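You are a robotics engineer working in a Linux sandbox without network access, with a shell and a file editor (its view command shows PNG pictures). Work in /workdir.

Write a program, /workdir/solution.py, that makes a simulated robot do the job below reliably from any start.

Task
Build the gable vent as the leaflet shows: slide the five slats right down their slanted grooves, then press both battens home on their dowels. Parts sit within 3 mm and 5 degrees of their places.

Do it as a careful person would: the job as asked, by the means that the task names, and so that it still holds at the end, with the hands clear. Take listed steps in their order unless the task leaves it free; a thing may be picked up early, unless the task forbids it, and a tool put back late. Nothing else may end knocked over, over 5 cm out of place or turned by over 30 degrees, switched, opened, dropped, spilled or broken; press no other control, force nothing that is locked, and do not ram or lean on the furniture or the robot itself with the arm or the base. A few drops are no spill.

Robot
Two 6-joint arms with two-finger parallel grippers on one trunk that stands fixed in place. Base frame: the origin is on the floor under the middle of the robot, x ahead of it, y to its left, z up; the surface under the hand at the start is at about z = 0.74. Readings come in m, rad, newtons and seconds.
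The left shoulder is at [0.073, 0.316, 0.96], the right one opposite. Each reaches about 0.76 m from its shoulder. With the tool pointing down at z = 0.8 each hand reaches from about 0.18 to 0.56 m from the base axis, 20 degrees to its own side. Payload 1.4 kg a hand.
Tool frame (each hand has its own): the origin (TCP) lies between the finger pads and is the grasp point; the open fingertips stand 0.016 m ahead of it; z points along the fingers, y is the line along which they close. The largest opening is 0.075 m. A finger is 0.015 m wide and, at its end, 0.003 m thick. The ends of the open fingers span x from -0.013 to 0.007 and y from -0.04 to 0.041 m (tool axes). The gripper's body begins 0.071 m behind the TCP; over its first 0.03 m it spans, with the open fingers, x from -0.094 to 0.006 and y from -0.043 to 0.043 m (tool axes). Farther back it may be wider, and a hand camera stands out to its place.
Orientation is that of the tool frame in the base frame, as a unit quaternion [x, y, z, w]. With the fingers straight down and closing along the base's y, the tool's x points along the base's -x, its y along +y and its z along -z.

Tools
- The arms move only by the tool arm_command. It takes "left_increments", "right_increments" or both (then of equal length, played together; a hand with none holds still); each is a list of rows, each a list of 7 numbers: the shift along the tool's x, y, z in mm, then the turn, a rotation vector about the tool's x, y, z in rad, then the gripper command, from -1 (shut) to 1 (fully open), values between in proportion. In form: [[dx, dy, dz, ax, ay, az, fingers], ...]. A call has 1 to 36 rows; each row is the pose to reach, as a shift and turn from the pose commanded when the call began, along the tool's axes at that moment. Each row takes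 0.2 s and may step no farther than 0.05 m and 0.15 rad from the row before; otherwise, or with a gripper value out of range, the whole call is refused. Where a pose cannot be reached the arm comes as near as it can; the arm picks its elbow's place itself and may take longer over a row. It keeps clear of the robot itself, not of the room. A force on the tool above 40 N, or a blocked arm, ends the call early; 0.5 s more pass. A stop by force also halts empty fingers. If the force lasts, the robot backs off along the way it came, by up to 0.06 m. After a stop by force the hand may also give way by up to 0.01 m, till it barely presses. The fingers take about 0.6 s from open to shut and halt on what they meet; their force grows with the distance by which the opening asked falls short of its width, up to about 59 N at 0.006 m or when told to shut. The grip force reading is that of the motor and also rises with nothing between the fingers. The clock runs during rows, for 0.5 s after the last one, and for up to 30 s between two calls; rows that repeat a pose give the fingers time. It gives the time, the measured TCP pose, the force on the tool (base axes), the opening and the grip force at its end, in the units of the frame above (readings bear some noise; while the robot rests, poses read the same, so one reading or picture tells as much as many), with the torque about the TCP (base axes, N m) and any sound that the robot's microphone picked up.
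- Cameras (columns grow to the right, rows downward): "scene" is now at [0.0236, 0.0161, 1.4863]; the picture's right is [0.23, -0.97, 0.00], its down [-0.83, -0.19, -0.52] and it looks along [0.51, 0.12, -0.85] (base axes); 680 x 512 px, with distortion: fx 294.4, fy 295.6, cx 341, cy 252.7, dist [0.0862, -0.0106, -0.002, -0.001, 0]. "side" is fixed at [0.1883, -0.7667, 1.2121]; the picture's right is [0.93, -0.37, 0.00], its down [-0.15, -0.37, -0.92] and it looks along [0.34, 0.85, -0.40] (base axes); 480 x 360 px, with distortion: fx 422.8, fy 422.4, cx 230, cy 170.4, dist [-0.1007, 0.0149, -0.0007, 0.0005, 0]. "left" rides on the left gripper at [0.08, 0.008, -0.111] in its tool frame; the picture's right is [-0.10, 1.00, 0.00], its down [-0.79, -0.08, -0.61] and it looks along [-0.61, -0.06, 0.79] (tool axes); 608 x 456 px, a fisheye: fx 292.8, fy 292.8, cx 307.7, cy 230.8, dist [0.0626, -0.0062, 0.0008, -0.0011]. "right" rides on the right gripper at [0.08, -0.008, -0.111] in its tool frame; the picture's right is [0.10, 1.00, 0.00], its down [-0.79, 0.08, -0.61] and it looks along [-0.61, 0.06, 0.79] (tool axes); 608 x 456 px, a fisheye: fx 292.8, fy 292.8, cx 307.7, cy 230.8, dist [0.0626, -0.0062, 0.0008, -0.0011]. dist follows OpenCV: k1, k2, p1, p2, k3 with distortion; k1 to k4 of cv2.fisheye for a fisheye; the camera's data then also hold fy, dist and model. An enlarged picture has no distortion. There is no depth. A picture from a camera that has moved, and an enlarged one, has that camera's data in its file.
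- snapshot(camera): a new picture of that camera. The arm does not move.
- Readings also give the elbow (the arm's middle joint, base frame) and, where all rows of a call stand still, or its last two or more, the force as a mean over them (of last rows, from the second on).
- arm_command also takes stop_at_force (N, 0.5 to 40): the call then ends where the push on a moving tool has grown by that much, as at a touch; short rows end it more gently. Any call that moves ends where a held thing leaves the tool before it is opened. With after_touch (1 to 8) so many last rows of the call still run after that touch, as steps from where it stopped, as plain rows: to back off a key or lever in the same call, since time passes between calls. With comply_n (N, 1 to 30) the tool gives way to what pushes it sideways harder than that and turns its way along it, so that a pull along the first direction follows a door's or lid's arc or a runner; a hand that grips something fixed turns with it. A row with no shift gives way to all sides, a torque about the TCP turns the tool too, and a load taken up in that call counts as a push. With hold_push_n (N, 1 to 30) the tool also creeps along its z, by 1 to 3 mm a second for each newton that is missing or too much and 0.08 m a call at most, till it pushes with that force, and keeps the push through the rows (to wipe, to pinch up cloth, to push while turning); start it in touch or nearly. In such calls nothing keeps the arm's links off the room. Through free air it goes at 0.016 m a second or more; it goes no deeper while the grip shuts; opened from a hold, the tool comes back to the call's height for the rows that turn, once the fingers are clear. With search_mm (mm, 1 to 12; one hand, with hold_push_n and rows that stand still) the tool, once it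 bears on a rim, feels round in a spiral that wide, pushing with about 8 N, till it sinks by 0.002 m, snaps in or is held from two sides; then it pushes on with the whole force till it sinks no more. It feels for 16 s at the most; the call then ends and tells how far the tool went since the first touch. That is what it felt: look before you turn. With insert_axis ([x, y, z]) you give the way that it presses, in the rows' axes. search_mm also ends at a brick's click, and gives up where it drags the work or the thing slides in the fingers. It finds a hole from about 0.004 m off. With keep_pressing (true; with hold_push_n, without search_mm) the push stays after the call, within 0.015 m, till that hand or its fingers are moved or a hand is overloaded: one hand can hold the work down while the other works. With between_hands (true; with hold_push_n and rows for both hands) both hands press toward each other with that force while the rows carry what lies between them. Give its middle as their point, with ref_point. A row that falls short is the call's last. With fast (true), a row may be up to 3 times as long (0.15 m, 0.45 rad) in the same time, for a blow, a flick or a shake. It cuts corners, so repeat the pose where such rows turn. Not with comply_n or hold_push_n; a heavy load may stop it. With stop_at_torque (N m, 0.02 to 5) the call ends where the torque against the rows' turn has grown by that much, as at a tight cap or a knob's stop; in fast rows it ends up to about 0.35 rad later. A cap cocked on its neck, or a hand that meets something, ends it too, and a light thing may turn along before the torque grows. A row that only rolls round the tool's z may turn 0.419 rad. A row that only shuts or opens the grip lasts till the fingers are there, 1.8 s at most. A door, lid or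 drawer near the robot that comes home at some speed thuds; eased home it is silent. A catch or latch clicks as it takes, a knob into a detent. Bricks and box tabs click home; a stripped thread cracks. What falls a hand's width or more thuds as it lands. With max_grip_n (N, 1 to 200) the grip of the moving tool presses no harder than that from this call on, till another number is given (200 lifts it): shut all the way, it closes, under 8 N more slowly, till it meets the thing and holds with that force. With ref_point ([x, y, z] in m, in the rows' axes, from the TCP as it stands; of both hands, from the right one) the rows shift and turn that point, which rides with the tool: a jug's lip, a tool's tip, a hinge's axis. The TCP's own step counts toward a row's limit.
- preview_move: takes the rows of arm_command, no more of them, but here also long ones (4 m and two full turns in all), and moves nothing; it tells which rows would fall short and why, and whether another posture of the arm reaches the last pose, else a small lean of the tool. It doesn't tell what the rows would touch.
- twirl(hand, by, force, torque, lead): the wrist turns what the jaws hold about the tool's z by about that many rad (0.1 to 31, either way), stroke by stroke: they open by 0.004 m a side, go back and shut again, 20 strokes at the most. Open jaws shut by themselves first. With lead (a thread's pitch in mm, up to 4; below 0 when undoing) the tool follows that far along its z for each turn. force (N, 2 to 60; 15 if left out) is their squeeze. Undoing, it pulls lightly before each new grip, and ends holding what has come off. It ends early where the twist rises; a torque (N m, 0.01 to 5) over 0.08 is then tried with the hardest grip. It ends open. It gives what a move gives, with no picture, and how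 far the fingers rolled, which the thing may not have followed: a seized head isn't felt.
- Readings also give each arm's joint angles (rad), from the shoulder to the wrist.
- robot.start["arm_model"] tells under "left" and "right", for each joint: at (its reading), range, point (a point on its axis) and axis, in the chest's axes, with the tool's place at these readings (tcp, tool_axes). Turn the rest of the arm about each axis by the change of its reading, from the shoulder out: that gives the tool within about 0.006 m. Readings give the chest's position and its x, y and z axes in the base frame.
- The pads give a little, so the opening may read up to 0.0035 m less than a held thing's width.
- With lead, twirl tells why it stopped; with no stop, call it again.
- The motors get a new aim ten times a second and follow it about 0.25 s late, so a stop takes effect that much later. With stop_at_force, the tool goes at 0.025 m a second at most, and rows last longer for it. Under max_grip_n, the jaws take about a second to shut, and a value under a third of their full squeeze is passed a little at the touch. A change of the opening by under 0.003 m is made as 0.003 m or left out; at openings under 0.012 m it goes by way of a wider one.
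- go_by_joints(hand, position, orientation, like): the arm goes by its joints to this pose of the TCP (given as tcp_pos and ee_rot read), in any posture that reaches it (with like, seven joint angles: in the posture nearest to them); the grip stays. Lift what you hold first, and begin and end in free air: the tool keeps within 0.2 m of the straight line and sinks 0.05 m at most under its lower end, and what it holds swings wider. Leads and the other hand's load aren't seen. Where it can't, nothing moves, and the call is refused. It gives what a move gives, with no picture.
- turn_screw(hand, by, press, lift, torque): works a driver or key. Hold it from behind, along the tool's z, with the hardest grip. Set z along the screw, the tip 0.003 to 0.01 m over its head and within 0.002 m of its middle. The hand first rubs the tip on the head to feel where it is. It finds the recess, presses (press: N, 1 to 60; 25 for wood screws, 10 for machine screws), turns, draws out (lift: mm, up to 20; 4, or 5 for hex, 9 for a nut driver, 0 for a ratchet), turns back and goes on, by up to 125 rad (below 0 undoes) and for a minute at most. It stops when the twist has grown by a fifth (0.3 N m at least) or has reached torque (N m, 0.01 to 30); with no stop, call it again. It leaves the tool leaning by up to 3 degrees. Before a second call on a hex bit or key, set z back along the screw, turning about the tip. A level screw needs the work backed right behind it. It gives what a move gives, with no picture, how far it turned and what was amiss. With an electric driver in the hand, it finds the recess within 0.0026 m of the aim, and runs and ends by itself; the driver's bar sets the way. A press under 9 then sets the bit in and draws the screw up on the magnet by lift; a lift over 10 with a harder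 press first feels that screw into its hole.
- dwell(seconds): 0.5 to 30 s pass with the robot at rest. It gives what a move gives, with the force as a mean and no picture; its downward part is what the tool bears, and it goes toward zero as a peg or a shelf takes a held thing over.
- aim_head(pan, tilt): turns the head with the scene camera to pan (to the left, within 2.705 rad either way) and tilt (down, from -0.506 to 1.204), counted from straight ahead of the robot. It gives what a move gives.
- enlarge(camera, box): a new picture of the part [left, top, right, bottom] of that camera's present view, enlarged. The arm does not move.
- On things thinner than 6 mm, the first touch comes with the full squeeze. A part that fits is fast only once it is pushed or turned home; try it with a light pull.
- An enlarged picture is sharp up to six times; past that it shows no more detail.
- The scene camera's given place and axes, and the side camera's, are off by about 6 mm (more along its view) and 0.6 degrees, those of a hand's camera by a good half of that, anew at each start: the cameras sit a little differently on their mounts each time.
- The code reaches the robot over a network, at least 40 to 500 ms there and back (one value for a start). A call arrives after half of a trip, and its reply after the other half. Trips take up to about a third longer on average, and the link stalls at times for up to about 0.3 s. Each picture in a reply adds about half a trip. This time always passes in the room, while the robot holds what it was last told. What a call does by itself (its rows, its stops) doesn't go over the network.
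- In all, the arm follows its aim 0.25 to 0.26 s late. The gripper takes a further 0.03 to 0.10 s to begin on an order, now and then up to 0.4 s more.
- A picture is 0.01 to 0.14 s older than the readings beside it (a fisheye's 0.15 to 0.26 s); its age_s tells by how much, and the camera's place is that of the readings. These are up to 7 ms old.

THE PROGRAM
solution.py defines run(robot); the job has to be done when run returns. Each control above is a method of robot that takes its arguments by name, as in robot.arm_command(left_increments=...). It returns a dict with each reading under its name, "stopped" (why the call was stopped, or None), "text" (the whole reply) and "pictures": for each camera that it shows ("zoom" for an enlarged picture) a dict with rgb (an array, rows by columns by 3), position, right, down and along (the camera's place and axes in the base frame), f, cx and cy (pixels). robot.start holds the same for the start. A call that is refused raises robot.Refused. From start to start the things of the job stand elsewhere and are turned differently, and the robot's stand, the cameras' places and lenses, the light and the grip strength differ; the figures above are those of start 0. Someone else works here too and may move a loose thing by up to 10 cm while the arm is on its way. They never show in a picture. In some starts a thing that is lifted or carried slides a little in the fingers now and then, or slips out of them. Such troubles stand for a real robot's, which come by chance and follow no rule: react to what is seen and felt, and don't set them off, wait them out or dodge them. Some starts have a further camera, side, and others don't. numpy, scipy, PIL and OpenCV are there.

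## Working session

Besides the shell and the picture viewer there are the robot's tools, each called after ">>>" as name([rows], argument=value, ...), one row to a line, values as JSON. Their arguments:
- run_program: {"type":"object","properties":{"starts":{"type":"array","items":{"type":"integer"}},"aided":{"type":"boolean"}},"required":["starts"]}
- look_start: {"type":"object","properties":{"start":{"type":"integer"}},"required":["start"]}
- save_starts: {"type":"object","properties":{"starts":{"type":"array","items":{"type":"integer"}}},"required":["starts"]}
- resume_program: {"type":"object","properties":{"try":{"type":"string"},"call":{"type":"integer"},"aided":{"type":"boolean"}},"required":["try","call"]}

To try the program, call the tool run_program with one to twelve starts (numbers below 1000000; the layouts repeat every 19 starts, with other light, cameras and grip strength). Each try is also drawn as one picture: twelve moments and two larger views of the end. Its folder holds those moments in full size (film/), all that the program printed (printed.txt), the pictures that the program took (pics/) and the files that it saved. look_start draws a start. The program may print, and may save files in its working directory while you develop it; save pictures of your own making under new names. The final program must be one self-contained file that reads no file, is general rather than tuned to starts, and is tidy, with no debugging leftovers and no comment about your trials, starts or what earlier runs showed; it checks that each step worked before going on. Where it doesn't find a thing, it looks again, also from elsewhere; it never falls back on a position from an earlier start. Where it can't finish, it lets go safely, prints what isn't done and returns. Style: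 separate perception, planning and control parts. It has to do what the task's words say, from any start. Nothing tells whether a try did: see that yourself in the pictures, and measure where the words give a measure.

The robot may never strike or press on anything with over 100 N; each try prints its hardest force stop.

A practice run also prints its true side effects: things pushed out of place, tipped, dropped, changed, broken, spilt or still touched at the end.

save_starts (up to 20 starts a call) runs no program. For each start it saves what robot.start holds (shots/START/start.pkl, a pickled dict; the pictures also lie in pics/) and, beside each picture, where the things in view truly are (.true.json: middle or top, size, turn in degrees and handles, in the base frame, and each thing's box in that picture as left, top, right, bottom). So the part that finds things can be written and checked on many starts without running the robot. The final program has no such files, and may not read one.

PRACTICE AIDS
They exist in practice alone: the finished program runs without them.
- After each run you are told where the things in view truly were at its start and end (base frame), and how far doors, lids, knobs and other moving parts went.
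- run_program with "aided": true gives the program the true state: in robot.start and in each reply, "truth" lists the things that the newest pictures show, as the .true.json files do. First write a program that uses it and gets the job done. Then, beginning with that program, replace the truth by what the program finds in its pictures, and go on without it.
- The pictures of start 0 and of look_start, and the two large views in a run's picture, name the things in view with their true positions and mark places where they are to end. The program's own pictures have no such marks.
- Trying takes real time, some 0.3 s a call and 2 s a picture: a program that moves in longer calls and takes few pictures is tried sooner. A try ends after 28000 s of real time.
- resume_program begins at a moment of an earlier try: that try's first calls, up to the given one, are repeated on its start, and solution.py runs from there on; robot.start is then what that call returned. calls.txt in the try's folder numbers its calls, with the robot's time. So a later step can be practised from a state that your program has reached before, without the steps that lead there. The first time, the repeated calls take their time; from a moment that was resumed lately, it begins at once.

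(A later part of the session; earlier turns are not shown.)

```bash
cd /workdir; cat src/f_bench.py
```

```text
# =============================================================================
# Perception: what stands where on the bench
# =============================================================================

SEEN = 0.58          # the support from which a body counts as seen
ENOUGH_EDGES = 12    # with less than this in view, nothing is concluded
STILL = on_bench(1 * MM, 0.3 * DEG)
NUDGED = on_bench(4 * MM, 1.5 * DEG)
ASKEW = (8 * MM, 4 * MM, 4 * MM, 5 * DEG, 2.5 * DEG, 2.5 * DEG)
UNMOVED = spreads(0.4 * MM, 0.08 * DEG)
IN_HAND = (3 * MM, 0.5 * MM, 3 * MM, 0.7 * DEG, 2 * DEG, 0.4 * DEG)
SLID = (8 * MM, 0.5 * MM, 6 * MM, 0.7 * DEG, 5 * DEG, 0.4 * DEG)
IN_SLOT = (2 * MM, 2.5 * MM, 0, 4.5 * DEG, 0, 0.4 * DEG)
IN_GROOVE = (1 * MM, 0.3 * MM, 8 * MM, 0.3 * DEG, 2.5 * DEG, 0.1 * DEG)
HALF_IN = (2 * MM, 1.5 * MM, 14 * MM, 3 * DEG, 2.5 * DEG, 0.3 * DEG)
ON_DOWELS = (0.4 * MM, 0.4 * MM, 4 * MM, 1 * DEG, 1.5 * DEG, 0.15 * DEG)


class Bench:
    """The world model, and the looking that keeps it up to date."""

    AREA = (0.22, -0.75), (0.82, 0.75)
    WORK_DEPTH = 0.40

    def __init__(self, rig):
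        self.rig = rig
        self.frame = Body(FRAME, shift(z=FRAME_TOP))
        self.rack = Body(RACK, flat(0, 0, RACK_SLAT_Z, -90 * DEG))
        self.slats = [Body(SLAT, rack_slot(slot), base=self.rack) for slot in range(GROOVES)]
        self.battens = [Body(BATTEN, shift(z=BATTEN_Z)) for _ in range(2)]
        self.found = []
        self.fallen = None   # a slat or a batten that has fallen and may lie in any way
        self.tumbled = []    # all that have fallen at some time: which of their faces is the top isn't known
        self.head, self.wide_view = None, None
        self.front = None
        for arm in rig.arms:
            arm.lens = self._lens_place(arm, rig.robot.start['pictures'][arm.side])

    @staticmethod
    def _lens_place(arm, data):
        """Finds where a hand camera sits on its gripper from the way that it sees the open fingers."""
        reported = inverse(arm.reading) @ reported_place(data)
        lens = Estimate(reported, spreads(3.5 * MM, 0.35 * DEG))
        scene = Scene([Picture(data, lens, matter=darkness)], [Body(FINGERS, np.eye(4))])
        scene.search(lens)
        scene.refine([lens])
        return Estimate(lens.pose if scene.support()[0] > 0.7 else reported, base=arm.hand)

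    def bodies(self):
        everything = [self.frame, self.rack, *self.slats, *self.battens]
        return [body for body in everything if any(body.rides_on(root) for root in self.found) or self.is_held(body)]

    def is_held(self, body):
        return any(body.rides_on(arm.hand) for arm in self.rig.arms)

    def riders(self, root):
        return [body for body in (self.frame, *self.slats, *self.battens) if body.rides_on(root)]

    def racked(self):
        """The slats that stand in the rack, from the nearest to the farthest."""
        return sorted(self.riders(self.rack), key=lambda slat: slat.local[1, 3])

    def empty_slots(self):
        slots = [rack_slot(slot) for slot in range(GROOVES)]
        return [slot for slot in slots if all(abs(slat.local[1, 3] - slot[1, 3]) > RACK_PITCH / 2 for slat in self.racked())]

    def fitted(self):
        """The parts on the frame, each with its groove or stile."""
        return {part: int(np.sign(part.local[0, 3])) if part.shape is BATTEN
                else round((part.local - slat_seat(0))[1:3, 3].sum() / GROOVE_PITCH)
                for part in self.slats + self.battens if part.base is self.frame}

    def seat(self, part):
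        return (slat_seat if part.shape is SLAT else batten_seat)(self.fitted()[part])

    def empty_grooves(self):
        """In the leaflet's order."""
        return [groove for groove in reversed(range(GROOVES)) if groove not in map(self.fitted().get, self.slats)]

    def empty_stiles(self):
        return [stile for stile in (-1, 1) if stile not in map(self.fitted().get, self.battens)]

    def set_free(self, part):
        """Notes that a part is neither in a hand nor at a known place."""
        self.found = [root for root in self.found if root is not part]
        for arm in self.rig.arms:
            arm.load = None if arm.load is part else arm.load

    def take_up(self, arm, part, hold):
        """Notes that a hand has a part, with the tool at `hold` in the part's axes."""
        self.set_free(part)
        self.fallen = None if part is self.fallen else self.fallen
        part.base, part.local = arm.hand, inverse(hold)
        arm.load, arm.held_gap = part, arm.gap

    def put_down(self, part, base, local):
        self.set_free(part)
        part.base, part.local = base, local
        if base is None:
            self.found.append(part)

    def lose(self, part):
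        """Notes that a part has fallen: it is taken to lie below its last place until it has been found."""
        self.set_free(part)
        part.base, part.local = None, level(part.pose, FRAME_TOP if part is self.frame else BATTEN_Z)
        if part is not self.frame:
            self.fallen = part
            self.tumbled.append(part)

    def reject(self, part):
        """Notes that a fitted part is upside down, and so has to be picked up like a fallen one."""
        self.put_down(part, None, part.pose @ FACES[2])
        self.fallen = part

    def hand_picture(self, arm):
        data = self.rig.call('snapshot', camera=arm.side)['pictures'][arm.side]
        arm.hand.loosen(UNMOVED if arm.is_placed else arm.calibration.spread(arm.joints))
        return Picture(data, arm.lens, self.rig.screens())

    def head_picture(self, low, high):
        """An enlarged picture of a part of the bench."""
        corners = self.wide_view.pixels(box_corners((*low, BENCH_Z), (*high, BENCH_Z + 0.09)))
        box = np.clip([corners.min(0), corners.max(0)], 0, self.wide_view.size - 1).astype(int).ravel().tolist()
        return Picture(self.rig.call('enlarge', camera='scene', box=box)['pictures']['zoom'], self.head, self.rig.screens())

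    def head_pictures(self):
        (near, right), (far, left) = self.AREA
        edges = np.linspace(right, left, 5)
        return [self.head_picture((near + 0.06, a), (far - 0.06, b)) for a, b in zip(edges, edges[1:])]

    def aim_head(self):
        self.rig.call('aim_head', pan=0.0, tilt=1.0)
        data = self.rig.call('snapshot', camera='scene')['pictures']['scene']
        self.head = Estimate(reported_place(data), (4 * MM, 4 * MM, 7 * MM) + (0.5 * DEG,) * 3)
        self.wide_view = Picture(data, self.head)

    def measure_front(self):
        """The bench's front edge is where the picture gets darker toward the robot all along a line."""
        xs, ys = np.arange(0.2, 0.42, 2 * MM), np.linspace(-0.35, 0.35, 70)
        grid = np.stack(np.meshgrid(xs, ys, [BENCH_Z]), -1)[:, :, 0]
        brightness = np.log(self.wide_view.sample(self.wide_view.pixels(grid))[..., 1] + 20)
        self.front = xs[2 + np.argmax(np.percentile(brightness[:, 4:] - brightness[:, :-4], 30, axis=0))]

    def find(self, root, pictures, reach=None, also=(), least=SEEN):
        """Seeks a thing that rests on the bench, anywhere or within reach of its last place.
        The estimates in `also` are refined along with it. Returns whether it was found with more than the `least` support."""
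        riders = self.riders(root)
        known = [body for body in self.bodies() if not body.rides_on(root)]
        middle, points, outward = top_outline(root, riders)
        low, high = np.array(self.AREA)
        if reach is not None:
            span = reach + np.hypot(*np.abs(points).max(0))
            low, high = np.maximum(low, middle[:2, 3] - span), np.minimum(high, middle[:2, 3] + span)
        scene = Scene(pictures, known + riders + [root] * (root not in riders))
        estimates = [root, *also]
        before, results = [estimate.local for estimate in estimates], []
        for x, y, yaw in PlanView(pictures, middle[2, 3], low, high, known).matches(points, outward, 5):
            for angle in yaw + np.array([0, np.pi]):
                turned = abs(wrap(angle - yaw_of(middle)))
                if turned > np.pi / 2 and not (root is self.frame and len(riders) == 1):
                    continue
                for estimate, local in zip(estimates, before):
                    estimate.local = local
                root.local = flat(x, y, middle[2, 3], angle) @ inverse(middle) @ root.local
                root.loosen(on_bench(6 * MM, 2 * DEG))
                scene.refine(estimates, riders, reaches=(8, 6, 4, 3, 2, 2))
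                share, expected = scene.support(riders)
                results.append((share * min(1, expected / ENOUGH_EDGES), [estimate.local for estimate in estimates]))
        share, places = max(results, key=lambda result: result[0])
        for estimate, local in zip(estimates, places if share > least else before):
            estimate.local = local
        root.loosen(NUDGED)
        if share > least and root not in self.found:
            self.found.append(root)
        note('find', root, share, [round(r[0], 2) for r in results])
        return share > least

    def seek(self, root, pictures, also=()):
        """Seeks a missing thing that stands flat on the bench, wherever that may be. Returns whether it was found."""
        if root is not self.fallen:
            return self.find(root, pictures, also=also)
        return root.shape is BATTEN and self.find(root, pictures, least=0.88)

    def find_fallen(self, pictures, spot):
        """Seeks the fallen part at the places that are made for it, and then in any pose near a spot."""
        part = self.fallen
        if part.shape is SLAT:
            places = [(self.rack, slot, (12 * MM, *IN_SLOT[1:])) for slot in self.empty_slots()]
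            places += [(self.frame, slat_seat(groove) @ shift(z=height), spread) for groove in self.empty_grooves()[:1]
                       for height, spread in ((0, IN_GROOVE), (35 * MM, HALF_IN))]
        else:
            places = [(self.frame, batten_seat(stile), ON_DOWELS) for stile in self.empty_stiles()]
        scene = Scene(pictures, self.bodies() + [part])
        dump(self, pictures, spot)
        if self.try_places(scene, part, places, 0.8):
            self.fallen = None
            return True
        hints = Swarm(Scene(pictures, self.bodies()), part.shape).places(spot[:2], 0.16, 6)
        if self.try_places(scene, part, [(None, hint, ASKEW) for hint in hints], 0.65):
            self.found.append(part)
        return part in self.found

    @staticmethod
    def try_places(scene, part, places, least):
        """Seeks a part around each of some (base, pose on that, spread) and puts it at the best place, if that has
        more than the `least` support and isn't taken by a like part. Returns whether there was one."""
        results, core = [(least, part.base, part.local)], box_corners(-0.3 * part.shape.size, 0.3 * part.shape.size)
        fellows = solids_of(body for body in scene.bodies if body.shape is part.shape and body is not part)
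        for part.base, part.local, spread in places:
            scene.search(part.loosen(spread), [part])
            share, expected = scene.support([part])
            if nearest(apply(part.pose, core), fellows) > -1.5 * MM:
                results.append((share * min(1, expected / ENOUGH_EDGES), part.base, part.local))
        share, part.base, part.local = max(results, key=lambda result: result[0])
        note('places', part, md(to_vector(inverse(level(part.pose, 0)) @ part.pose))[3:], [round(r[0], 2) for r in results])
        return share > least

    def missing(self):
        roots = [self.frame, self.rack] + [part for part in self.slats + self.battens if part.base is None]
        return [root for root in roots if root not in self.found and self.riders(root)]

    def survey(self):
        """Checks on everything with the head camera and seeks what is missing. Learns how this camera truly stands."""
        if self.fallen is not None:
            self.lose(self.fallen)
        pictures = self.head_pictures()
        scene = Scene(pictures, self.bodies())
        for root in list(self.found):
            scene.refine([root.loosen(NUDGED)], self.riders(root))
            share, expected = scene.support(self.riders(root)) if self.riders(root) else (0, 0)
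            root.local = root.prior
            note('survey', root, share, expected)
            if expected > ENOUGH_EDGES and share < 0.5:
                self.found.remove(root)
            elif expected > ENOUGH_EDGES and share < 0.88:
                self.find(root, pictures, 0.13, least=share + 0.08)
        for root in self.missing():
            if self.seek(root, pictures, also=[] if self.found else [self.head]) and self.front is None:
                for other in self.found:
                    other.loosen(on_bench(20 * MM, 3 * DEG))
                Scene(pictures, self.bodies()).refine([self.head, *self.found])

    def look(self, arms, loose=(), learn=True):
        """Places the hands by what their cameras see, and refines the `loose` (estimate, spread) pairs with them.
        Returns the scene."""
        pictures = [self.hand_picture(arm) for arm in arms]
        scene = Scene(pictures, self.bodies())
        resting = [body for body in scene.bodies if not self.is_held(body)]
        placed, shifted = [], False
        for arm, picture in zip(arms, pictures):
            if not arm.is_placed:
                scene.search(arm.hand, resting, [picture])
            shifted |= scene.search_wider(arm.hand, Calibration.WIDEST, resting, [picture])
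            if any(self.bears_out(scene, self.riders(root), [picture]) for root in self.found):
                placed.append(arm)
            else:
                arm.hand.local = arm.hand.prior
        if placed:
            placed += [arm for arm in arms if arm not in placed and arm.load in dict(loose)]
        for root in self.found:
            root.loosen(NUDGED if shifted else STILL)
        for estimate, spread in loose:
            scene.search(estimate.loosen(spread), self.riders(estimate))
        for arm in placed:
            if arm.load is not None and len(placed) > 1 and not arm.is_placed:
                scene.search(arm.hand)
        estimates = [estimate for estimate, _ in loose]
        estimates += [root for root in self.found if root not in estimates and self.bears_out(scene, self.riders(root))]
        bodies = [body for body in scene.bodies if any(body.rides_on(estimate) for estimate in estimates)]
        scene.refine(estimates + [arm.hand for arm in placed], bodies)
        if any([scene.slide(arm.load) for arm in placed if arm.load in estimates]):
            note('slid')
            scene.refine(estimates + [arm.hand for arm in placed], bodies)
        for arm in placed:
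            arm.sighted(learn)
        if shifted: note('shifted')
        watch(scene, arms, placed, estimates)
        return scene

    def inspect(self, arms, root, loose=(), again=True):
        """Looks at a thing that is worked on. If it isn't where it was, it counts as missing and the step has to be
        begun `again`; or else it is sought nearby."""
        before = [estimate.local for estimate, _ in loose]
        scene = self.look(arms, loose)
        parts = self.riders(root) if root is self.rack else [root]
        for slat in parts if root is self.rack else ():
            if self.belies(scene, slat, 0.65):
                scene.search(slat.loosen(IN_SLOT), [slat])
        if any(self.belies(scene, part) for part in parts) or self.fits_elsewhere(scene, root):
            for (estimate, _), local in zip(loose, before):
                estimate.local = local
            if again or not self.find(root, scene.pictures, 0.13):
                self.found = [other for other in self.found if other is not root]
                raise Setback('a thing is not where it was')
        return scene

    def fits_elsewhere(self, scene, root):
        """Evenly spaced grooves fit fairly well at a wrong place too, so a middling fit is put to the test."""
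        return (root is self.frame and self.belies(scene, root, 0.72)
                and self.find(root, scene.pictures, 0.13, least=scene.support([root])[0] + 0.15))

    @staticmethod
    def belies(scene, body, least=0.5):
        share, expected = scene.support([body])
        return expected > ENOUGH_EDGES and share < least

    @staticmethod
    def bears_out(scene, bodies, pictures=None, least=SEEN):
        share, expected = scene.support(bodies, pictures) if bodies else (0, 0)
        return share > least and expected > ENOUGH_EDGES
```

View /workdir/v/a.png

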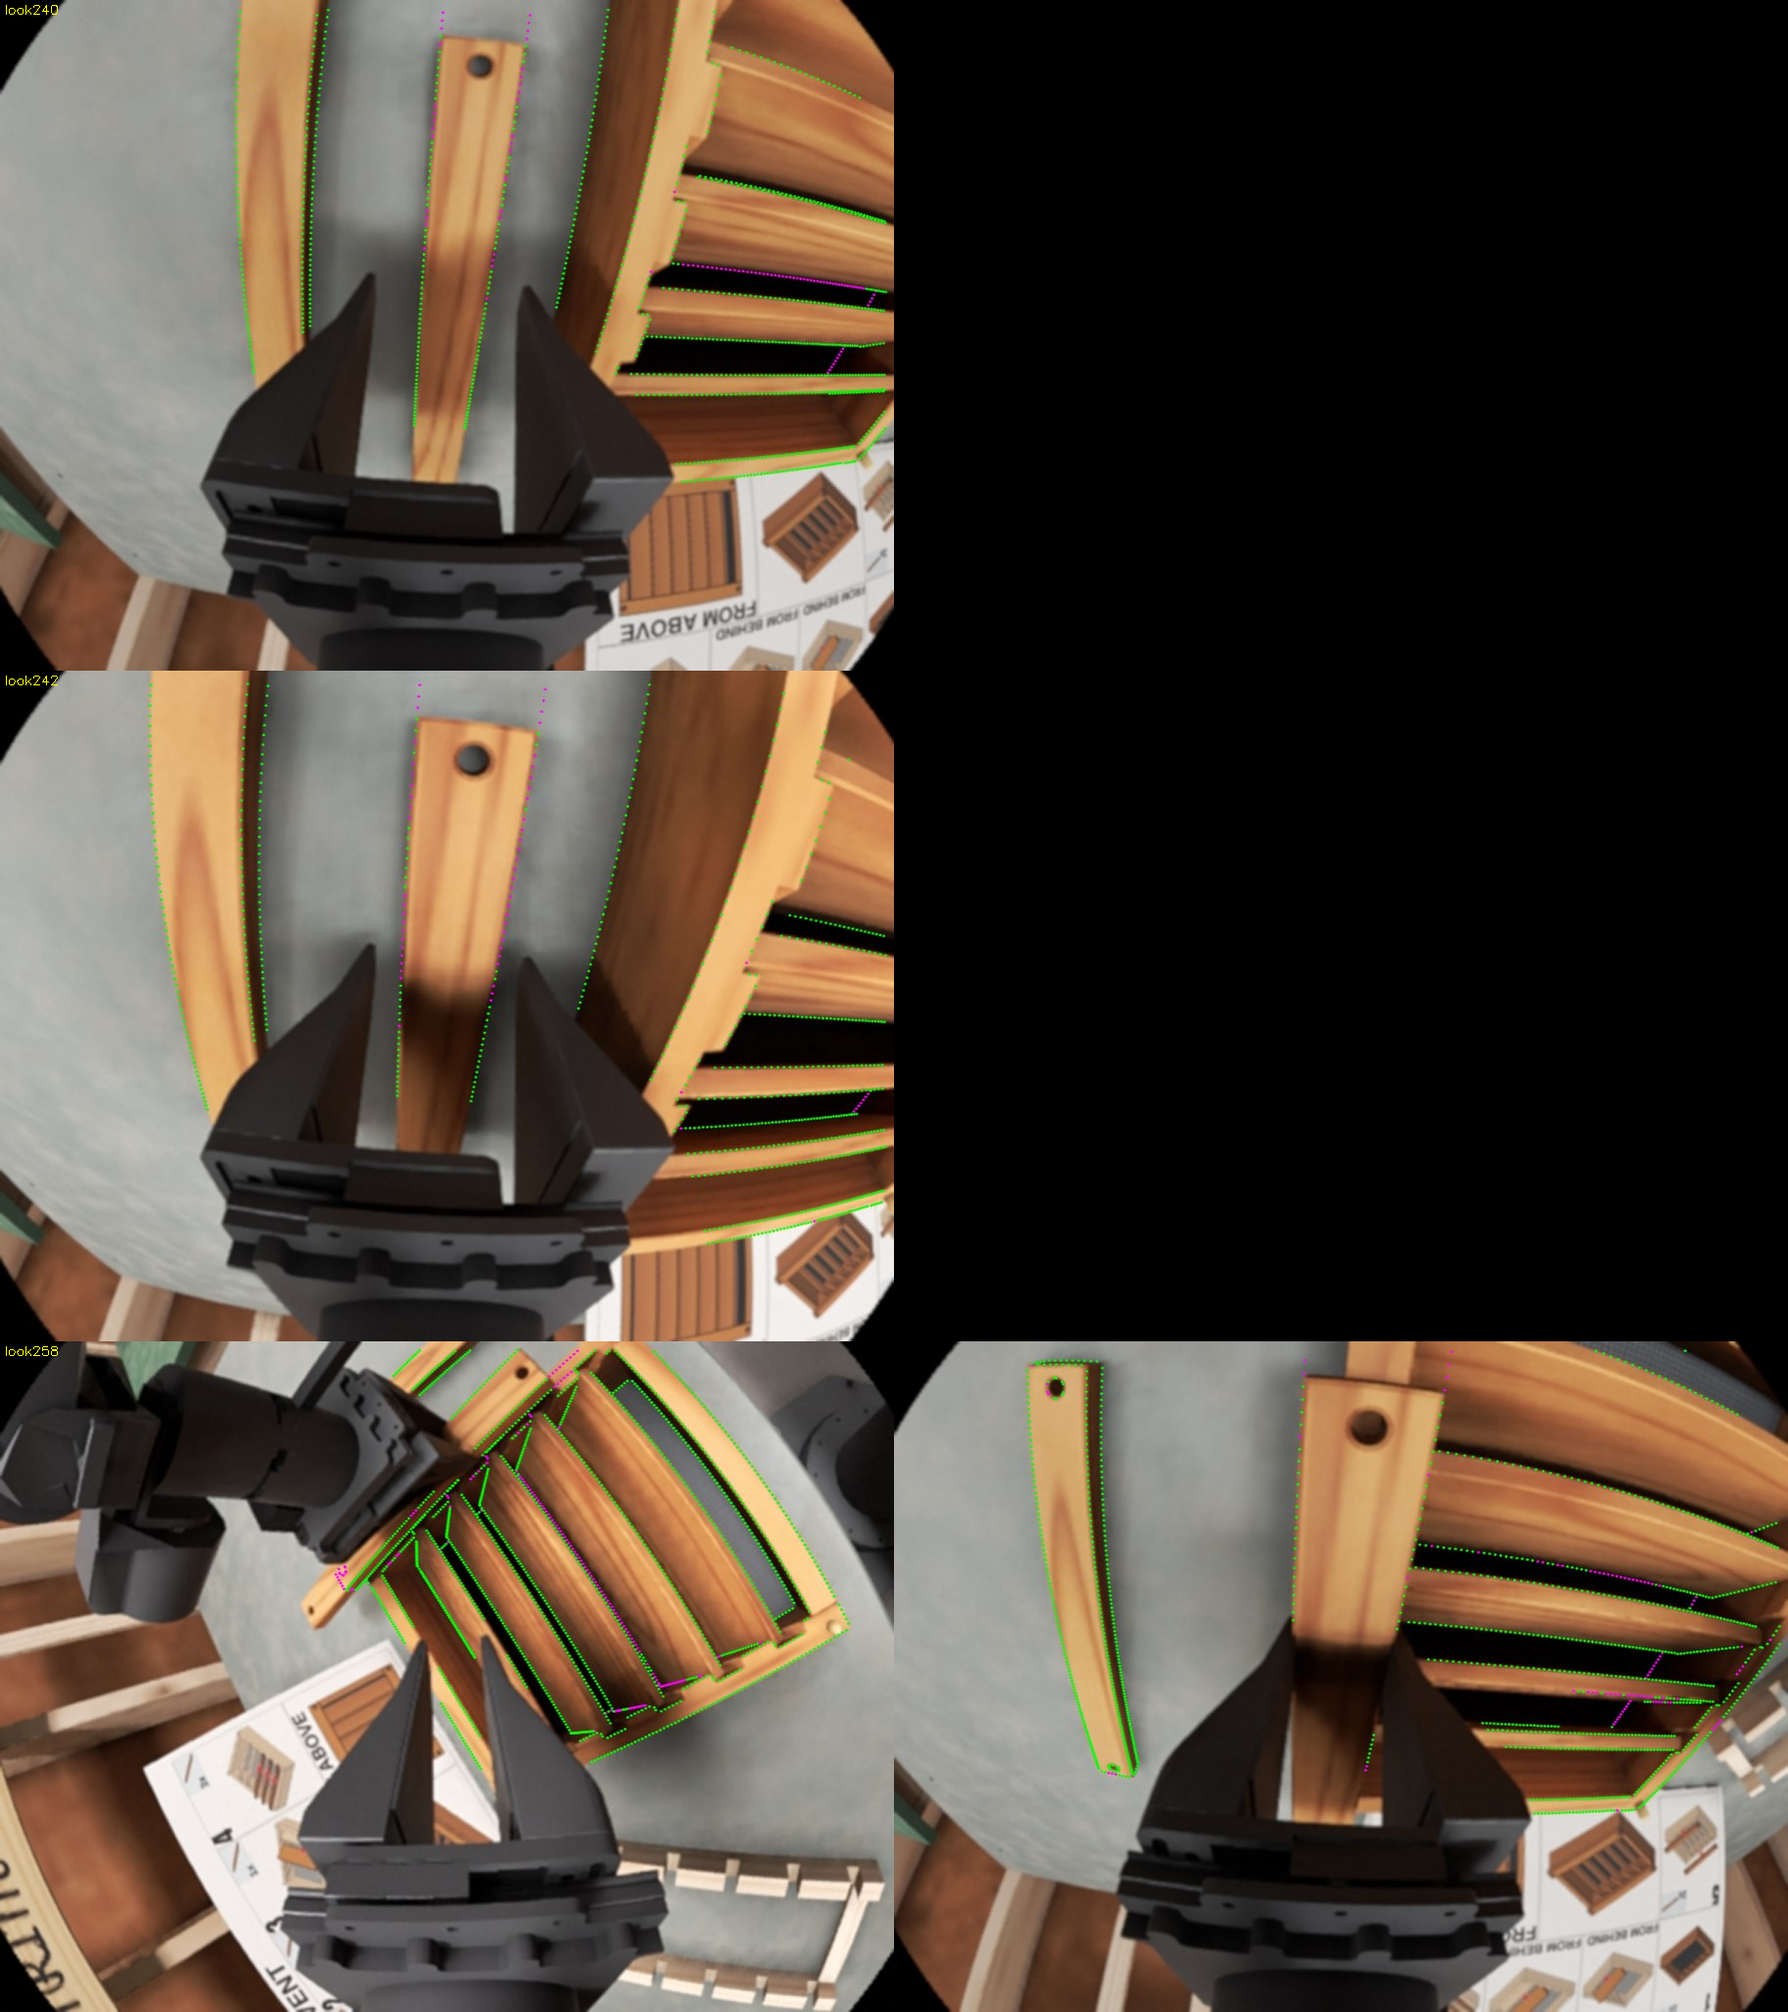

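```bash
cd /workdir; cat src/c_vision.py
```

```text
# =============================================================================
# Perception: fitting the parts' edges to pictures
# =============================================================================

DIRECTIONS = 16


class Estimate:
    """A pose with its uncertainty: spreads of shift and turn along its own axes, 0 where it is known.
    It may ride on another estimate, its base; `local` is then given in the axes of that one."""

    def __init__(self, local, spread=(0,) * 6, base=None):
        self.base, self.local = base, local.copy()
        self.loosen(spread)

    @property
    def pose(self):
        return self.local if self.base is None else self.base.pose @ self.local

    def loosen(self, spread):
        self.prior, self.spread = self.local.copy(), np.array(spread, float)
        self.free, self.doubt = np.flatnonzero(self.spread), self.spread
        return self

    def rides_on(self, other):
        return self is other or (self.base is not None and self.base.rides_on(other))

    def deviation(self):
        return to_vector(inverse(self.prior) @ self.local)[self.free] / self.spread[self.free]

    def nudge(self, steps):
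        vector = np.zeros(6)
        vector[self.free] = steps * self.spread[self.free]
        self.local = self.local @ from_vector(vector)

    def motion(self, points):
        """How points that ride on this pose move for one spread of each free direction: N x 3 x free."""
        place = self.pose
        axes, arms = place[:3, :3].T, points - place[:3, 3]
        columns = [np.broadcast_to(axes[i], points.shape) if i < 3 else np.cross(axes[i - 3], arms) for i in self.free]
        return np.stack(columns, -1) * self.spread[self.free]


def spreads(distance, angle):
    return (distance,) * 3 + (angle,) * 3


def on_bench(distance, angle):
    return distance, distance, 0, 0, 0, angle


class Body(Estimate):
    def __init__(self, shape, local, spread=(0,) * 6, base=None):
        super().__init__(local, spread, base)
        self.shape = shape


def smoothstep(value, low, high):
    return np.clip((value - low) / (high - low), 0, 1)


def woodiness(rgb):
    """0 to 1 for each pixel: warmer than the picture's greys, or burnt out."""
    red, blue = rgb[..., 0], rgb[..., 2]
    warmth = (red - blue) / (red + blue + 12)
    lit = warmth[(red + blue > 120) & (red < 250)]
    neutral = np.clip(np.percentile(lit, 15), -0.2, 0.2) if lit.size > 500 else 0.0
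    return np.maximum(smoothstep(warmth - neutral, 0.10, 0.26), smoothstep(red, 246, 253))


def darkness(rgb):
    return 1 - smoothstep(rgb.max(-1), 70, 130)


def reported_place(data):
    return pose(Rotation.from_matrix(np.c_[data['right'], data['down'], data['along']]).as_matrix(), data['position'])


class Picture:
    """One picture with its lens. `screens` are (estimate, solid) pairs of the robot that may block the view."""

    def __init__(self, data, camera, screens=(), matter=woodiness):
        self.camera, self.screens = camera, list(screens)
        self.focal = np.array([data['f'], data.get('fy', data['f'])])
        self.centre = np.array([data['cx'], data['cy']])
        self.model, self.dist = data.get('model'), data.get('dist')
        self.rgb = cv2.GaussianBlur(np.asarray(data['rgb'], np.float32), (0, 0), 0.6)
        self.size = np.array(self.rgb.shape[1::-1])
        self.planes = np.dstack([self.rgb, matter(self.rgb)])
        self._maps = {}

    def freeze(self):
        """Keeps the camera and the screens where they are now, so that the picture stays valid when the arms move."""
        self.camera = Estimate(self.camera.pose)
        self.screens = [(Estimate(estimate.pose), solid) for estimate, solid in self.screens]
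        return self

    def project(self, points):
        """Pixels of points given in the camera's axes."""
        x, y, z = np.moveaxis(points, -1, 0)
        if self.model == 'fisheye':
            radius = np.maximum(np.hypot(x, y), 1e-9)
            angle = np.minimum(np.arctan2(radius, z), 1.5)
            scale = angle * np.polyval([*self.dist[3::-1], 1], angle ** 2) / radius
            return np.stack([x * scale, y * scale], -1) * self.focal + self.centre
        x, y = x / np.maximum(z, 1e-3), y / np.maximum(z, 1e-3)
        if self.model is not None:
            k1, k2, p1, p2, k3 = self.dist
            r2 = np.minimum(x * x + y * y, 4.0)
            scale = 1 + r2 * (k1 + r2 * (k2 + r2 * k3))
            x, y = (x * scale + 2 * p1 * x * y + p2 * (r2 + 2 * x * x),
                    y * scale + p1 * (r2 + 2 * y * y) + 2 * p2 * x * y)
        return np.stack([x, y], -1) * self.focal + self.centre

    def pixels(self, points):
        return self.project(apply(inverse(self.camera.pose), points))

    def shows(self, pixels, border=5):
        inside = np.all((pixels > border) & (pixels < self.size - 1 - border), -1)
        if self.model == 'fisheye':
            inside &= np.linalg.norm(pixels - self.centre, axis=-1) < 1.1 * self.focal[0]
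        return inside

    def sample(self, pixels):
        pixels = pixels.astype(np.float32)
        return cv2.remap(self.planes, pixels[..., 0], pixels[..., 1], cv2.INTER_LINEAR, borderMode=cv2.BORDER_REPLICATE)

    def edge_maps(self, blur):
        """For each direction, how well a wooden edge that faces that way is seen within about `blur` pixels."""
        if 0 not in self._maps:
            self._maps[0] = direction_maps(self.planes)
        if blur not in self._maps:
            self._maps[blur] = widened(self._maps[0], blur)
        return self._maps[blur]


def edge_strength(inner, outer, further_in, further_out):
    """0 to 1: a step in colour with wood on its inner side and something else, or darker wood, outside."""
    step = outer[..., :3] - inner[..., :3]
    contrast = np.sqrt((step ** 2).sum(-1)) / ((inner[..., 0] + outer[..., 0]) / 2 + 50)
    toward_brighter_wood = further_out[..., 3] * (step[..., 0] > 0)
    return contrast ** 2 / (contrast ** 2 + 0.16 ** 2) * (0.1 + 0.9 * further_in[..., 3]) * (1 - 0.45 * toward_brighter_wood)


def direction_maps(planes):
    """For each direction, the strength of straight edges that face that way, at half the size."""
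    small = cv2.resize(planes, None, fx=0.5, fy=0.5, interpolation=cv2.INTER_AREA)

    def moved(image, angle, across, along=0.0):
        offset = turn('z', angle)[:2, :2] @ (across, along)
        return cv2.warpAffine(image, np.c_[np.eye(2), -offset], small.shape[1::-1], borderMode=cv2.BORDER_REPLICATE)

    maps = []
    for angle in np.arange(DIRECTIONS) * 2 * np.pi / DIRECTIONS:
        inner, outer = moved(small, angle, -1), moved(small, angle, 1)
        strength = edge_strength(inner, outer, inner, outer)
        maps.append(np.minimum(np.minimum(moved(strength, angle, 0, -2), moved(strength, angle, 0, 2)), strength))
    return np.array(maps)


def widened(maps, blur):
    reach = 2 * int(blur / 4) + 1
    disc = cv2.getStructuringElement(cv2.MORPH_ELLIPSE, (reach, reach))
    return np.array([cv2.GaussianBlur(cv2.dilate(layer, disc), (0, 0), blur / 3) for layer in maps])


def direction_index(vectors):
    return np.round(np.arctan2(vectors[..., 1], vectors[..., 0]) / (2 * np.pi) * DIRECTIONS).astype(int) % DIRECTIONS


class Outline:
    """The edges of one body that one picture should show."""

    def __init__(self, picture, body, bodies):
        self.picture, self.body = picture, body
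        eye = picture.camera.pose[:3, 3]
        samples = body.shape.samples
        points = apply(body.pose, samples[:, :3])
        tangent, face1, face2 = (samples[:, i:i + 3] @ body.pose[:3, :3].T for i in (3, 6, 9))
        sight = unit(points - eye)
        facing1, facing2 = -(face1 * sight).sum(1), -(face2 * sight).sum(1)
        crease = (facing1 > 0.04) & (facing2 > 0.04)
        lighter = np.maximum(face1[:, 2], 0) - np.maximum(face2[:, 2], 0)
        keep = np.where(crease, np.abs(lighter) > 0.4, np.maximum(facing1, facing2) > 0.04)
        # On a bevel the edge is seen at the outer border of a silhouette and near the dark border of a crease.
        on_face2 = np.where(crease, np.where(lighter > 0, 0.75, 0.25), (facing1 > facing2) == (facing1 + facing2 > 0))
        on_face2 = on_face2[:, None]
        points = points - samples[:, 12:13] * (on_face2 * face1 + (1 - on_face2) * face2)
        outward = np.where(crease[:, None], (face2 - face1) * np.sign(lighter)[:, None], face1 + face2)
        pixels = picture.pixels(points)
        keep &= picture.shows(pixels) & ((points - eye) @ picture.camera.pose[:3, 2] > 0.02)
        keep &= np.abs((tangent * sight).sum(1)) < 0.97
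        index = np.flatnonzero(keep)
        blockers = [(b.pose, s, -1.5 * MM if b is body else -0.3 * MM) for b in bodies for s in b.shape.solids]
        blockers += [(e.pose, s, 2 * MM) for e, s in picture.screens]
        for place, solid, margin in blockers if len(index) else ():
            back = inverse(place)
            index = index[~solid.hides(apply(back, eye), apply(back, points[index]), margin)]
        self.points, self.pixels = points[index], pixels[index]
        # Points of one edge share their errors, so a long edge counts for less than its length.
        edge = samples[index, 14].astype(int)
        self.trust = samples[index, 13] / np.sqrt(np.bincount(edge)[edge])
        self.lens = np.stack([picture.pixels(self.points + 0.1 * MM * axis) - self.pixels for axis in AXES], -1) / (0.1 * MM)
        self.along = unit(np.einsum('nij,nj->ni', self.lens, tangent[index]))
        self.across = self.along[:, ::-1] * (1, -1)
        self.across *= np.where(np.einsum('ni,nij,nj->n', self.across, self.lens, outward[index]) < 0, -1, 1)[:, None]

    def flow(self, estimate):
        """Pixels moved for one spread of each free direction of an estimate: N x 2 x free."""
        sign = int(self.body.rides_on(estimate)) - int(self.picture.camera.rides_on(estimate))
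        return sign * self.lens @ estimate.motion(self.points)

    def measure(self, reach):
        """Finds the nearest good edge across each point: sets its `offset` in pixels and its `strength`."""
        steps = np.arange(-2 * reach - 5, 2 * reach + 6) / 2
        line = self.pixels[:, None] + steps[None, :, None] * self.across[:, None]
        profile = sum(self.picture.sample(line + side * self.along[:, None]) for side in (-1.5, 0, 1.5)) / 3
        strength = edge_strength(profile[:, 2:-6], profile[:, 6:-2], profile[:, :-8], profile[:, 8:])
        slope = np.linalg.norm(profile[:, 6:-2, :3] - profile[:, 2:-6, :3], axis=-1)
        before, at, after = slope[:, :-2], slope[:, 1:-1], slope[:, 2:]
        steps, strength = steps[5:-5], strength[:, 1:-1] * ((at >= before) & (at > after))
        best = np.argmax(strength * np.sqrt(at) * np.exp(-0.5 * (steps / (0.7 * reach)) ** 2), 1)
        pick = np.arange(len(best)), best
        curve = np.minimum(before[pick] - 2 * at[pick] + after[pick], -1e-6)
        self.offset = steps[best] + np.clip(0.25 * (before[pick] - after[pick]) / curve, -0.25, 0.25)
        self.strength = strength[pick]
        return self

    def agreement(self):
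        return smoothstep(self.strength, 0.08, 0.4) * np.exp(-0.5 * (self.offset / 1.2) ** 2)


class Scene:
    """Pictures and bodies whose poses are estimated together."""

    def __init__(self, pictures, bodies):
        self.pictures, self.bodies = list(pictures), list(bodies)

    def outlines(self, bodies=None, pictures=None):
        found = [Outline(picture, body, self.bodies) for picture in pictures or self.pictures
                 for body in bodies or self.bodies if len(body.shape.samples)]
        return [outline for outline in found if len(outline.points)]

    def support(self, bodies=None, pictures=None):
        """The share of the expected edges that the pictures bear out, and how much was expected."""
        outlines = [outline.measure(2) for outline in self.outlines(bodies, pictures)]
        expected = sum(outline.trust.sum() for outline in outlines)
        return sum(outline.trust @ outline.agreement() for outline in outlines) / max(expected, 1), expected

    def refine(self, estimates, bodies=None, pictures=None, reaches=(5, 4, 3, 2, 2)):
        """Robust least squares on the distances between expected and seen edges."""
        estimates = [estimate for estimate in estimates if len(estimate.free)]
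        bounds = np.cumsum([0] + [len(estimate.free) for estimate in estimates])
        for reach in reaches:
            outlines = [outline.measure(reach) for outline in self.outlines(bodies, pictures)]
            if not outlines or not estimates:
                return
            slopes = np.vstack([np.hstack([np.einsum('ni,nij->nj', o.across, o.flow(e)) for e in estimates])
                                for o in outlines])
            offsets = np.concatenate([o.offset for o in outlines])
            weights = 4 * np.concatenate([o.strength * o.trust for o in outlines])
            deviation = np.concatenate([estimate.deviation() for estimate in estimates])
            step = np.zeros(bounds[-1])
            for scale in (0.6 * reach, 0.4 * reach, 0.3 * reach):
                weighted = slopes.T * (weights / (1 + ((offsets - slopes @ step) / scale) ** 2))
                information = weighted @ slopes + np.eye(len(step))
                step = np.linalg.solve(information, weighted @ offsets - deviation)
            covariance = np.linalg.inv(information)
            for estimate, low, high in zip(estimates, bounds, bounds[1:]):
                estimate.nudge(step[low:high])
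                estimate.doubt = np.zeros(6)
                estimate.doubt[estimate.free] = np.sqrt(np.diag(covariance))[low:high] * estimate.spread[estimate.free]

    def search(self, estimate, bodies=None, pictures=None):
        """Seeks one estimate within its whole spread with a swarm of guesses, then refines the best of them."""
        random = np.random.default_rng(0)
        outlines = [outline for outline in self.outlines(bodies, pictures) if outline.flow(estimate).any()]
        if not outlines:
            return
        thin = max(1, sum(len(o.points) for o in outlines) // 250)
        pieces = [(o.picture, o.pixels[::thin], o.flow(estimate)[::thin], o.trust[::thin], direction_index(o.across[::thin]))
                  for o in outlines]
        total = sum(piece[3].sum() for piece in pieces)
        deviation = estimate.deviation()

        def merit(guesses, blur):
            result = -0.003 * ((guesses + deviation) ** 2).sum(1)
            for picture, pixels, flow, trust, direction in pieces:
                maps = picture.edge_maps(blur)
                moved = (pixels.ravel() + guesses @ flow.reshape(-1, flow.shape[2]).T).reshape(len(guesses), -1, 2)
                cells = np.clip((moved / 2 + 0.25).astype(int), 0, np.array(maps.shape[:0:-1]) - 1)
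                result = result + maps[direction, cells[..., 1], cells[..., 0]] @ trust / total
            return result

        flows = np.vstack([piece[2].reshape(-1, len(deviation)) for piece in pieces])
        metric = 2 * flows.T @ flows / len(flows)
        guesses = np.vstack([np.zeros(len(deviation)), random.normal(size=(3000, len(deviation))) * 1.2 - deviation])
        for blur, kept in ((12, 80), (12, 60), (6, 50), (6, 40), (6, 30), (3, 20), (3, 12), (3, 4)):
            ranked = guesses[np.argsort(-merit(guesses, blur))[:400]]
            leaders = distinct(ranked, metric, blur / 2 if kept > 4 else 3, kept)
            scatter = np.linalg.cholesky(np.linalg.inv(metric / (blur / 3) ** 2 + 2 * np.eye(len(metric))))
            offspring = np.repeat(leaders, 1600 // len(leaders), 0)
            guesses = np.vstack([leaders, offspring + random.normal(size=offspring.shape) @ scatter.T])
        start, results = estimate.local, []
        for leader in leaders:
            estimate.local = start
            estimate.nudge(leader)
            self.refine([estimate], bodies, pictures, reaches=(6, 4, 2))
            results.append((self.support(bodies, pictures)[0] - 0.003 * (estimate.deviation() ** 2).sum(), estimate.local))
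        estimate.local = max(results, key=lambda result: result[0])[1]

    def search_wider(self, estimate, spread, bodies, pictures):
        """Where the fit is poor, seeks an estimate once more with a wider spread. Returns whether that clearly helped."""
        share, start, usual = self.support(bodies, pictures)[0], estimate.local, estimate.spread
        if share < 0.76:
            estimate.spread = spread
            self.search(estimate, bodies, pictures)
            estimate.spread = usual
            if self.support(bodies, pictures)[0] < share + 0.09:
                estimate.local = start
        return estimate.local is not start

    def slide(self, body):
        """Tries a long body at other places along its length, which only its ends tell apart.
        Returns whether one of them is clearly better."""
        start, spread, results = body.local, body.spread, [(self.support([body])[0] + 0.09, body.local)]
        for offset in np.arange(-30, 31, 3) * MM:
            body.local = start @ shift(offset)
            self.refine([body.loosen(spread)], [body], reaches=(3, 2))
            results.append((self.support([body])[0], body.local))
        body.local = max(results, key=lambda result: result[0])[1]
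        body.loosen(spread)
        return body.local is not start


def distinct(ranked, metric, distance, count):
    """The first `count` of the ranked vectors that lie at least `distance` apart."""
    kept = []
    while len(ranked) and len(kept) < count:
        kept.append(ranked[0])
        gaps = ranked - ranked[0]
        ranked = ranked[np.einsum('ni,ij,nj->n', gaps, metric, gaps) > distance ** 2]
    return np.array(kept)


class Swarm:
    """Seeks a box that may lie in any way, by those edges in a scene which its bodies don't account for."""

    BLURS = (14, 14, 14, 7, 7, 7, 4, 4)

    def __init__(self, scene, shape):
        self.pictures, self.size, self.maps = scene.pictures, shape.size, []
        samples = shape.samples[shape.samples[:, 13] == 1][::6]
        self.points, self.face1, self.face2 = (samples[:, i:i + 3] for i in (0, 6, 9))
        for picture in scene.pictures:
            maps = direction_maps(picture.planes)
            known = np.zeros(maps.shape[1:], np.uint8)
            for outline in scene.outlines(pictures=[picture]):
                known[tuple((outline.pixels[:, ::-1] / 2 + 0.25).astype(int).T)] = 1
            maps *= 1 - cv2.dilate(known, np.ones((3, 3)))
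            self.maps.append({blur: widened(maps, blur) for blur in set(self.BLURS)})

    @staticmethod
    def poses(guesses):
        """From rows of x, y, z, yaw, pitch and roll."""
        poses = turn('z', guesses[:, 3]) @ turn('y', guesses[:, 4]) @ turn('x', wrap(guesses[:, 5], np.pi))
        poses[:, :3, 3] = guesses[:, :3]
        return poses

    def merit(self, guesses, blur):
        poses, total = self.poses(guesses), 0.0
        first_is_lighter = poses[:, 2, :3] @ (self.face1 - self.face2).T > 0
        for picture, maps in zip(self.pictures, self.maps):
            local = inverse(picture.camera.pose) @ poses
            eyes = -np.einsum('nji,nj->ni', local[:, :3, :3], local[:, :3, 3])
            sees1, sees2 = (eyes @ face.T > (self.points * face).sum(1) for face in (self.face1, self.face2))
            pixels, onward = (picture.project(apply_each(local, self.points + step * np.cross(self.face1, self.face2)))
                              for step in (0, MM))
            outward = (onward - pixels)[..., ::-1] * (-1, 1) * np.where(sees1 & (first_is_lighter | ~sees2), 1, -1)[..., None]
            cells = np.clip((pixels / 2 + 0.25).astype(int), 0, picture.size // 2 - 1)
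            seen = maps[blur][direction_index(outward), cells[..., 1], cells[..., 0]]
            total = total + (seen * (sees1 | sees2) * picture.shows(pixels)).mean(1)
        lowest = poses[:, 2, 3] - np.abs(poses[:, 2, :3]) @ self.size / 2
        return total * (lowest > BENCH_Z - blur * MM)

    def places(self, middle, reach, count):
        """The likeliest poses within reach of a point in plan."""
        random, levers = np.random.default_rng(0), np.array([1, 1, 1, 0.08, 0.08, 0.02])
        low, high = np.r_[middle - reach, BENCH_Z, 0, -0.3, 0], np.r_[middle + reach, BENCH_Z + 0.09, np.pi, 0.3, np.pi]
        guesses = random.uniform(low, high, (80000, 6))
        for blur, kept in zip(self.BLURS, np.geomspace(300, count, len(self.BLURS)).round().astype(int)):
            merits = np.concatenate([self.merit(batch, blur) for batch in np.array_split(guesses, len(guesses) // 2000)])
            leaders = distinct(guesses[np.argsort(-merits)], np.diag(levers ** 2), 12 * MM, kept)
            offspring = np.repeat(leaders, 6000 // len(leaders), 0)
            guesses = np.vstack([leaders, offspring + random.normal(size=offspring.shape) * blur * MM / 3 / levers])
        return self.poses(leaders)


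class PlanView:
    """The edges that pictures show in one level plane, as seen from straight above."""

    CELL = 2.5 * MM

    def __init__(self, pictures, height, low, high, known):
        self.low = np.array(low)
        xs, ys = (np.arange(a - self.CELL / 4, b, self.CELL / 2) for a, b in zip(low, high))
        grid = np.stack(np.meshgrid(xs[:len(xs) // 2 * 2], ys[:len(ys) // 2 * 2], [height]), -1)[:, :, 0]
        best, seen = 0.0, False
        for picture in pictures:
            pixels = picture.pixels(grid)
            visible = picture.shows(pixels[::2, ::2]) & ~self._explained(picture, pixels[::2, ::2], known)
            best = np.maximum(best, direction_maps(picture.sample(pixels)) * visible)
            seen = seen | visible
        self.maps = widened(np.maximum(best, 0.15 * ~seen).astype(np.float32), 5)

    @staticmethod
    def _explained(picture, pixels, known):
        """Where the picture shows bodies that are known already."""
        covered = np.zeros(picture.size[::-1], np.uint8)
        for body in known:
            for solid in body.shape.solids:
                hull = picture.pixels(apply(body.pose, solid.rim))
                cv2.fillConvexPoly(covered, cv2.convexHull(np.clip(hull, -9999, 9999).astype(np.int32)), 1)
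        pixels = pixels.astype(np.float32)
        return cv2.remap(cv2.dilate(covered, np.ones((3, 3))), pixels[..., 0], pixels[..., 1], cv2.INTER_NEAREST) > 0

    def matches(self, points, outward, count):
        """The best (x, y, yaw) for an outline that looks much the same after half a turn."""
        pad = int(np.hypot(*np.abs(points).max(0)) / self.CELL) + 2
        padded = np.pad(self.maps, ((0, 0), (pad, pad), (pad, pad)))
        rows, columns = self.maps.shape[1:]
        yaws = np.arange(0, 180, 3) * DEG
        scores = np.zeros((len(yaws), (rows + 1) // 2, (columns + 1) // 2), np.float32)
        for score, rotation in zip(scores, turn('z', yaws)[:, :2, :2]):
            cells = np.round(points @ rotation.T / self.CELL).astype(int) + pad
            for (column, row), direction in zip(cells, direction_index(outward @ rotation.T)):
                score += padded[direction, row:row + rows:2, column:column + columns:2]
        found = []
        for _ in range(count):
            k, row, column = np.unravel_index(np.argmax(scores), scores.shape)
            found.append((*(self.low + 2 * self.CELL * np.array([column, row])), yaws[k]))
            scores[np.abs(wrap(yaws - yaws[k], np.pi)) < 10 * DEG, max(row - 3, 0):row + 4, max(column - 3, 0):column + 4] = 0
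        return found


def top_outline(root, bodies):
    """The topmost level edges of bodies: their middle as a level pose, and their points and outward directions."""
    plan, rows = level(root.pose, root.pose[2, 3]), []
    for body in bodies:
        place, samples = inverse(plan) @ body.pose, body.shape.samples
        face1, face2 = (samples[:, i:i + 3] @ place[:3, :3].T for i in (6, 9))
        outward = np.where(face1[:, 2:] > 0.9, face2, face1)
        rows.append(np.c_[apply(place, samples[:, :3]), outward[:, :2]][np.maximum(face1[:, 2], face2[:, 2]) > 0.9])
    rows = np.vstack(rows)
    rows = rows[np.abs(rows[:, 2] - np.percentile(rows[:, 2], 50, method='lower')) < 4 * MM]
    middle = (rows[:, :3].min(0) + rows[:, :3].max(0)) / 2
    rows = rows[np.linspace(0, len(rows) - 1, 90).astype(int)]
    return plan @ shift(*middle), rows[:, :2] - middle[:2], rows[:, 3:]
```

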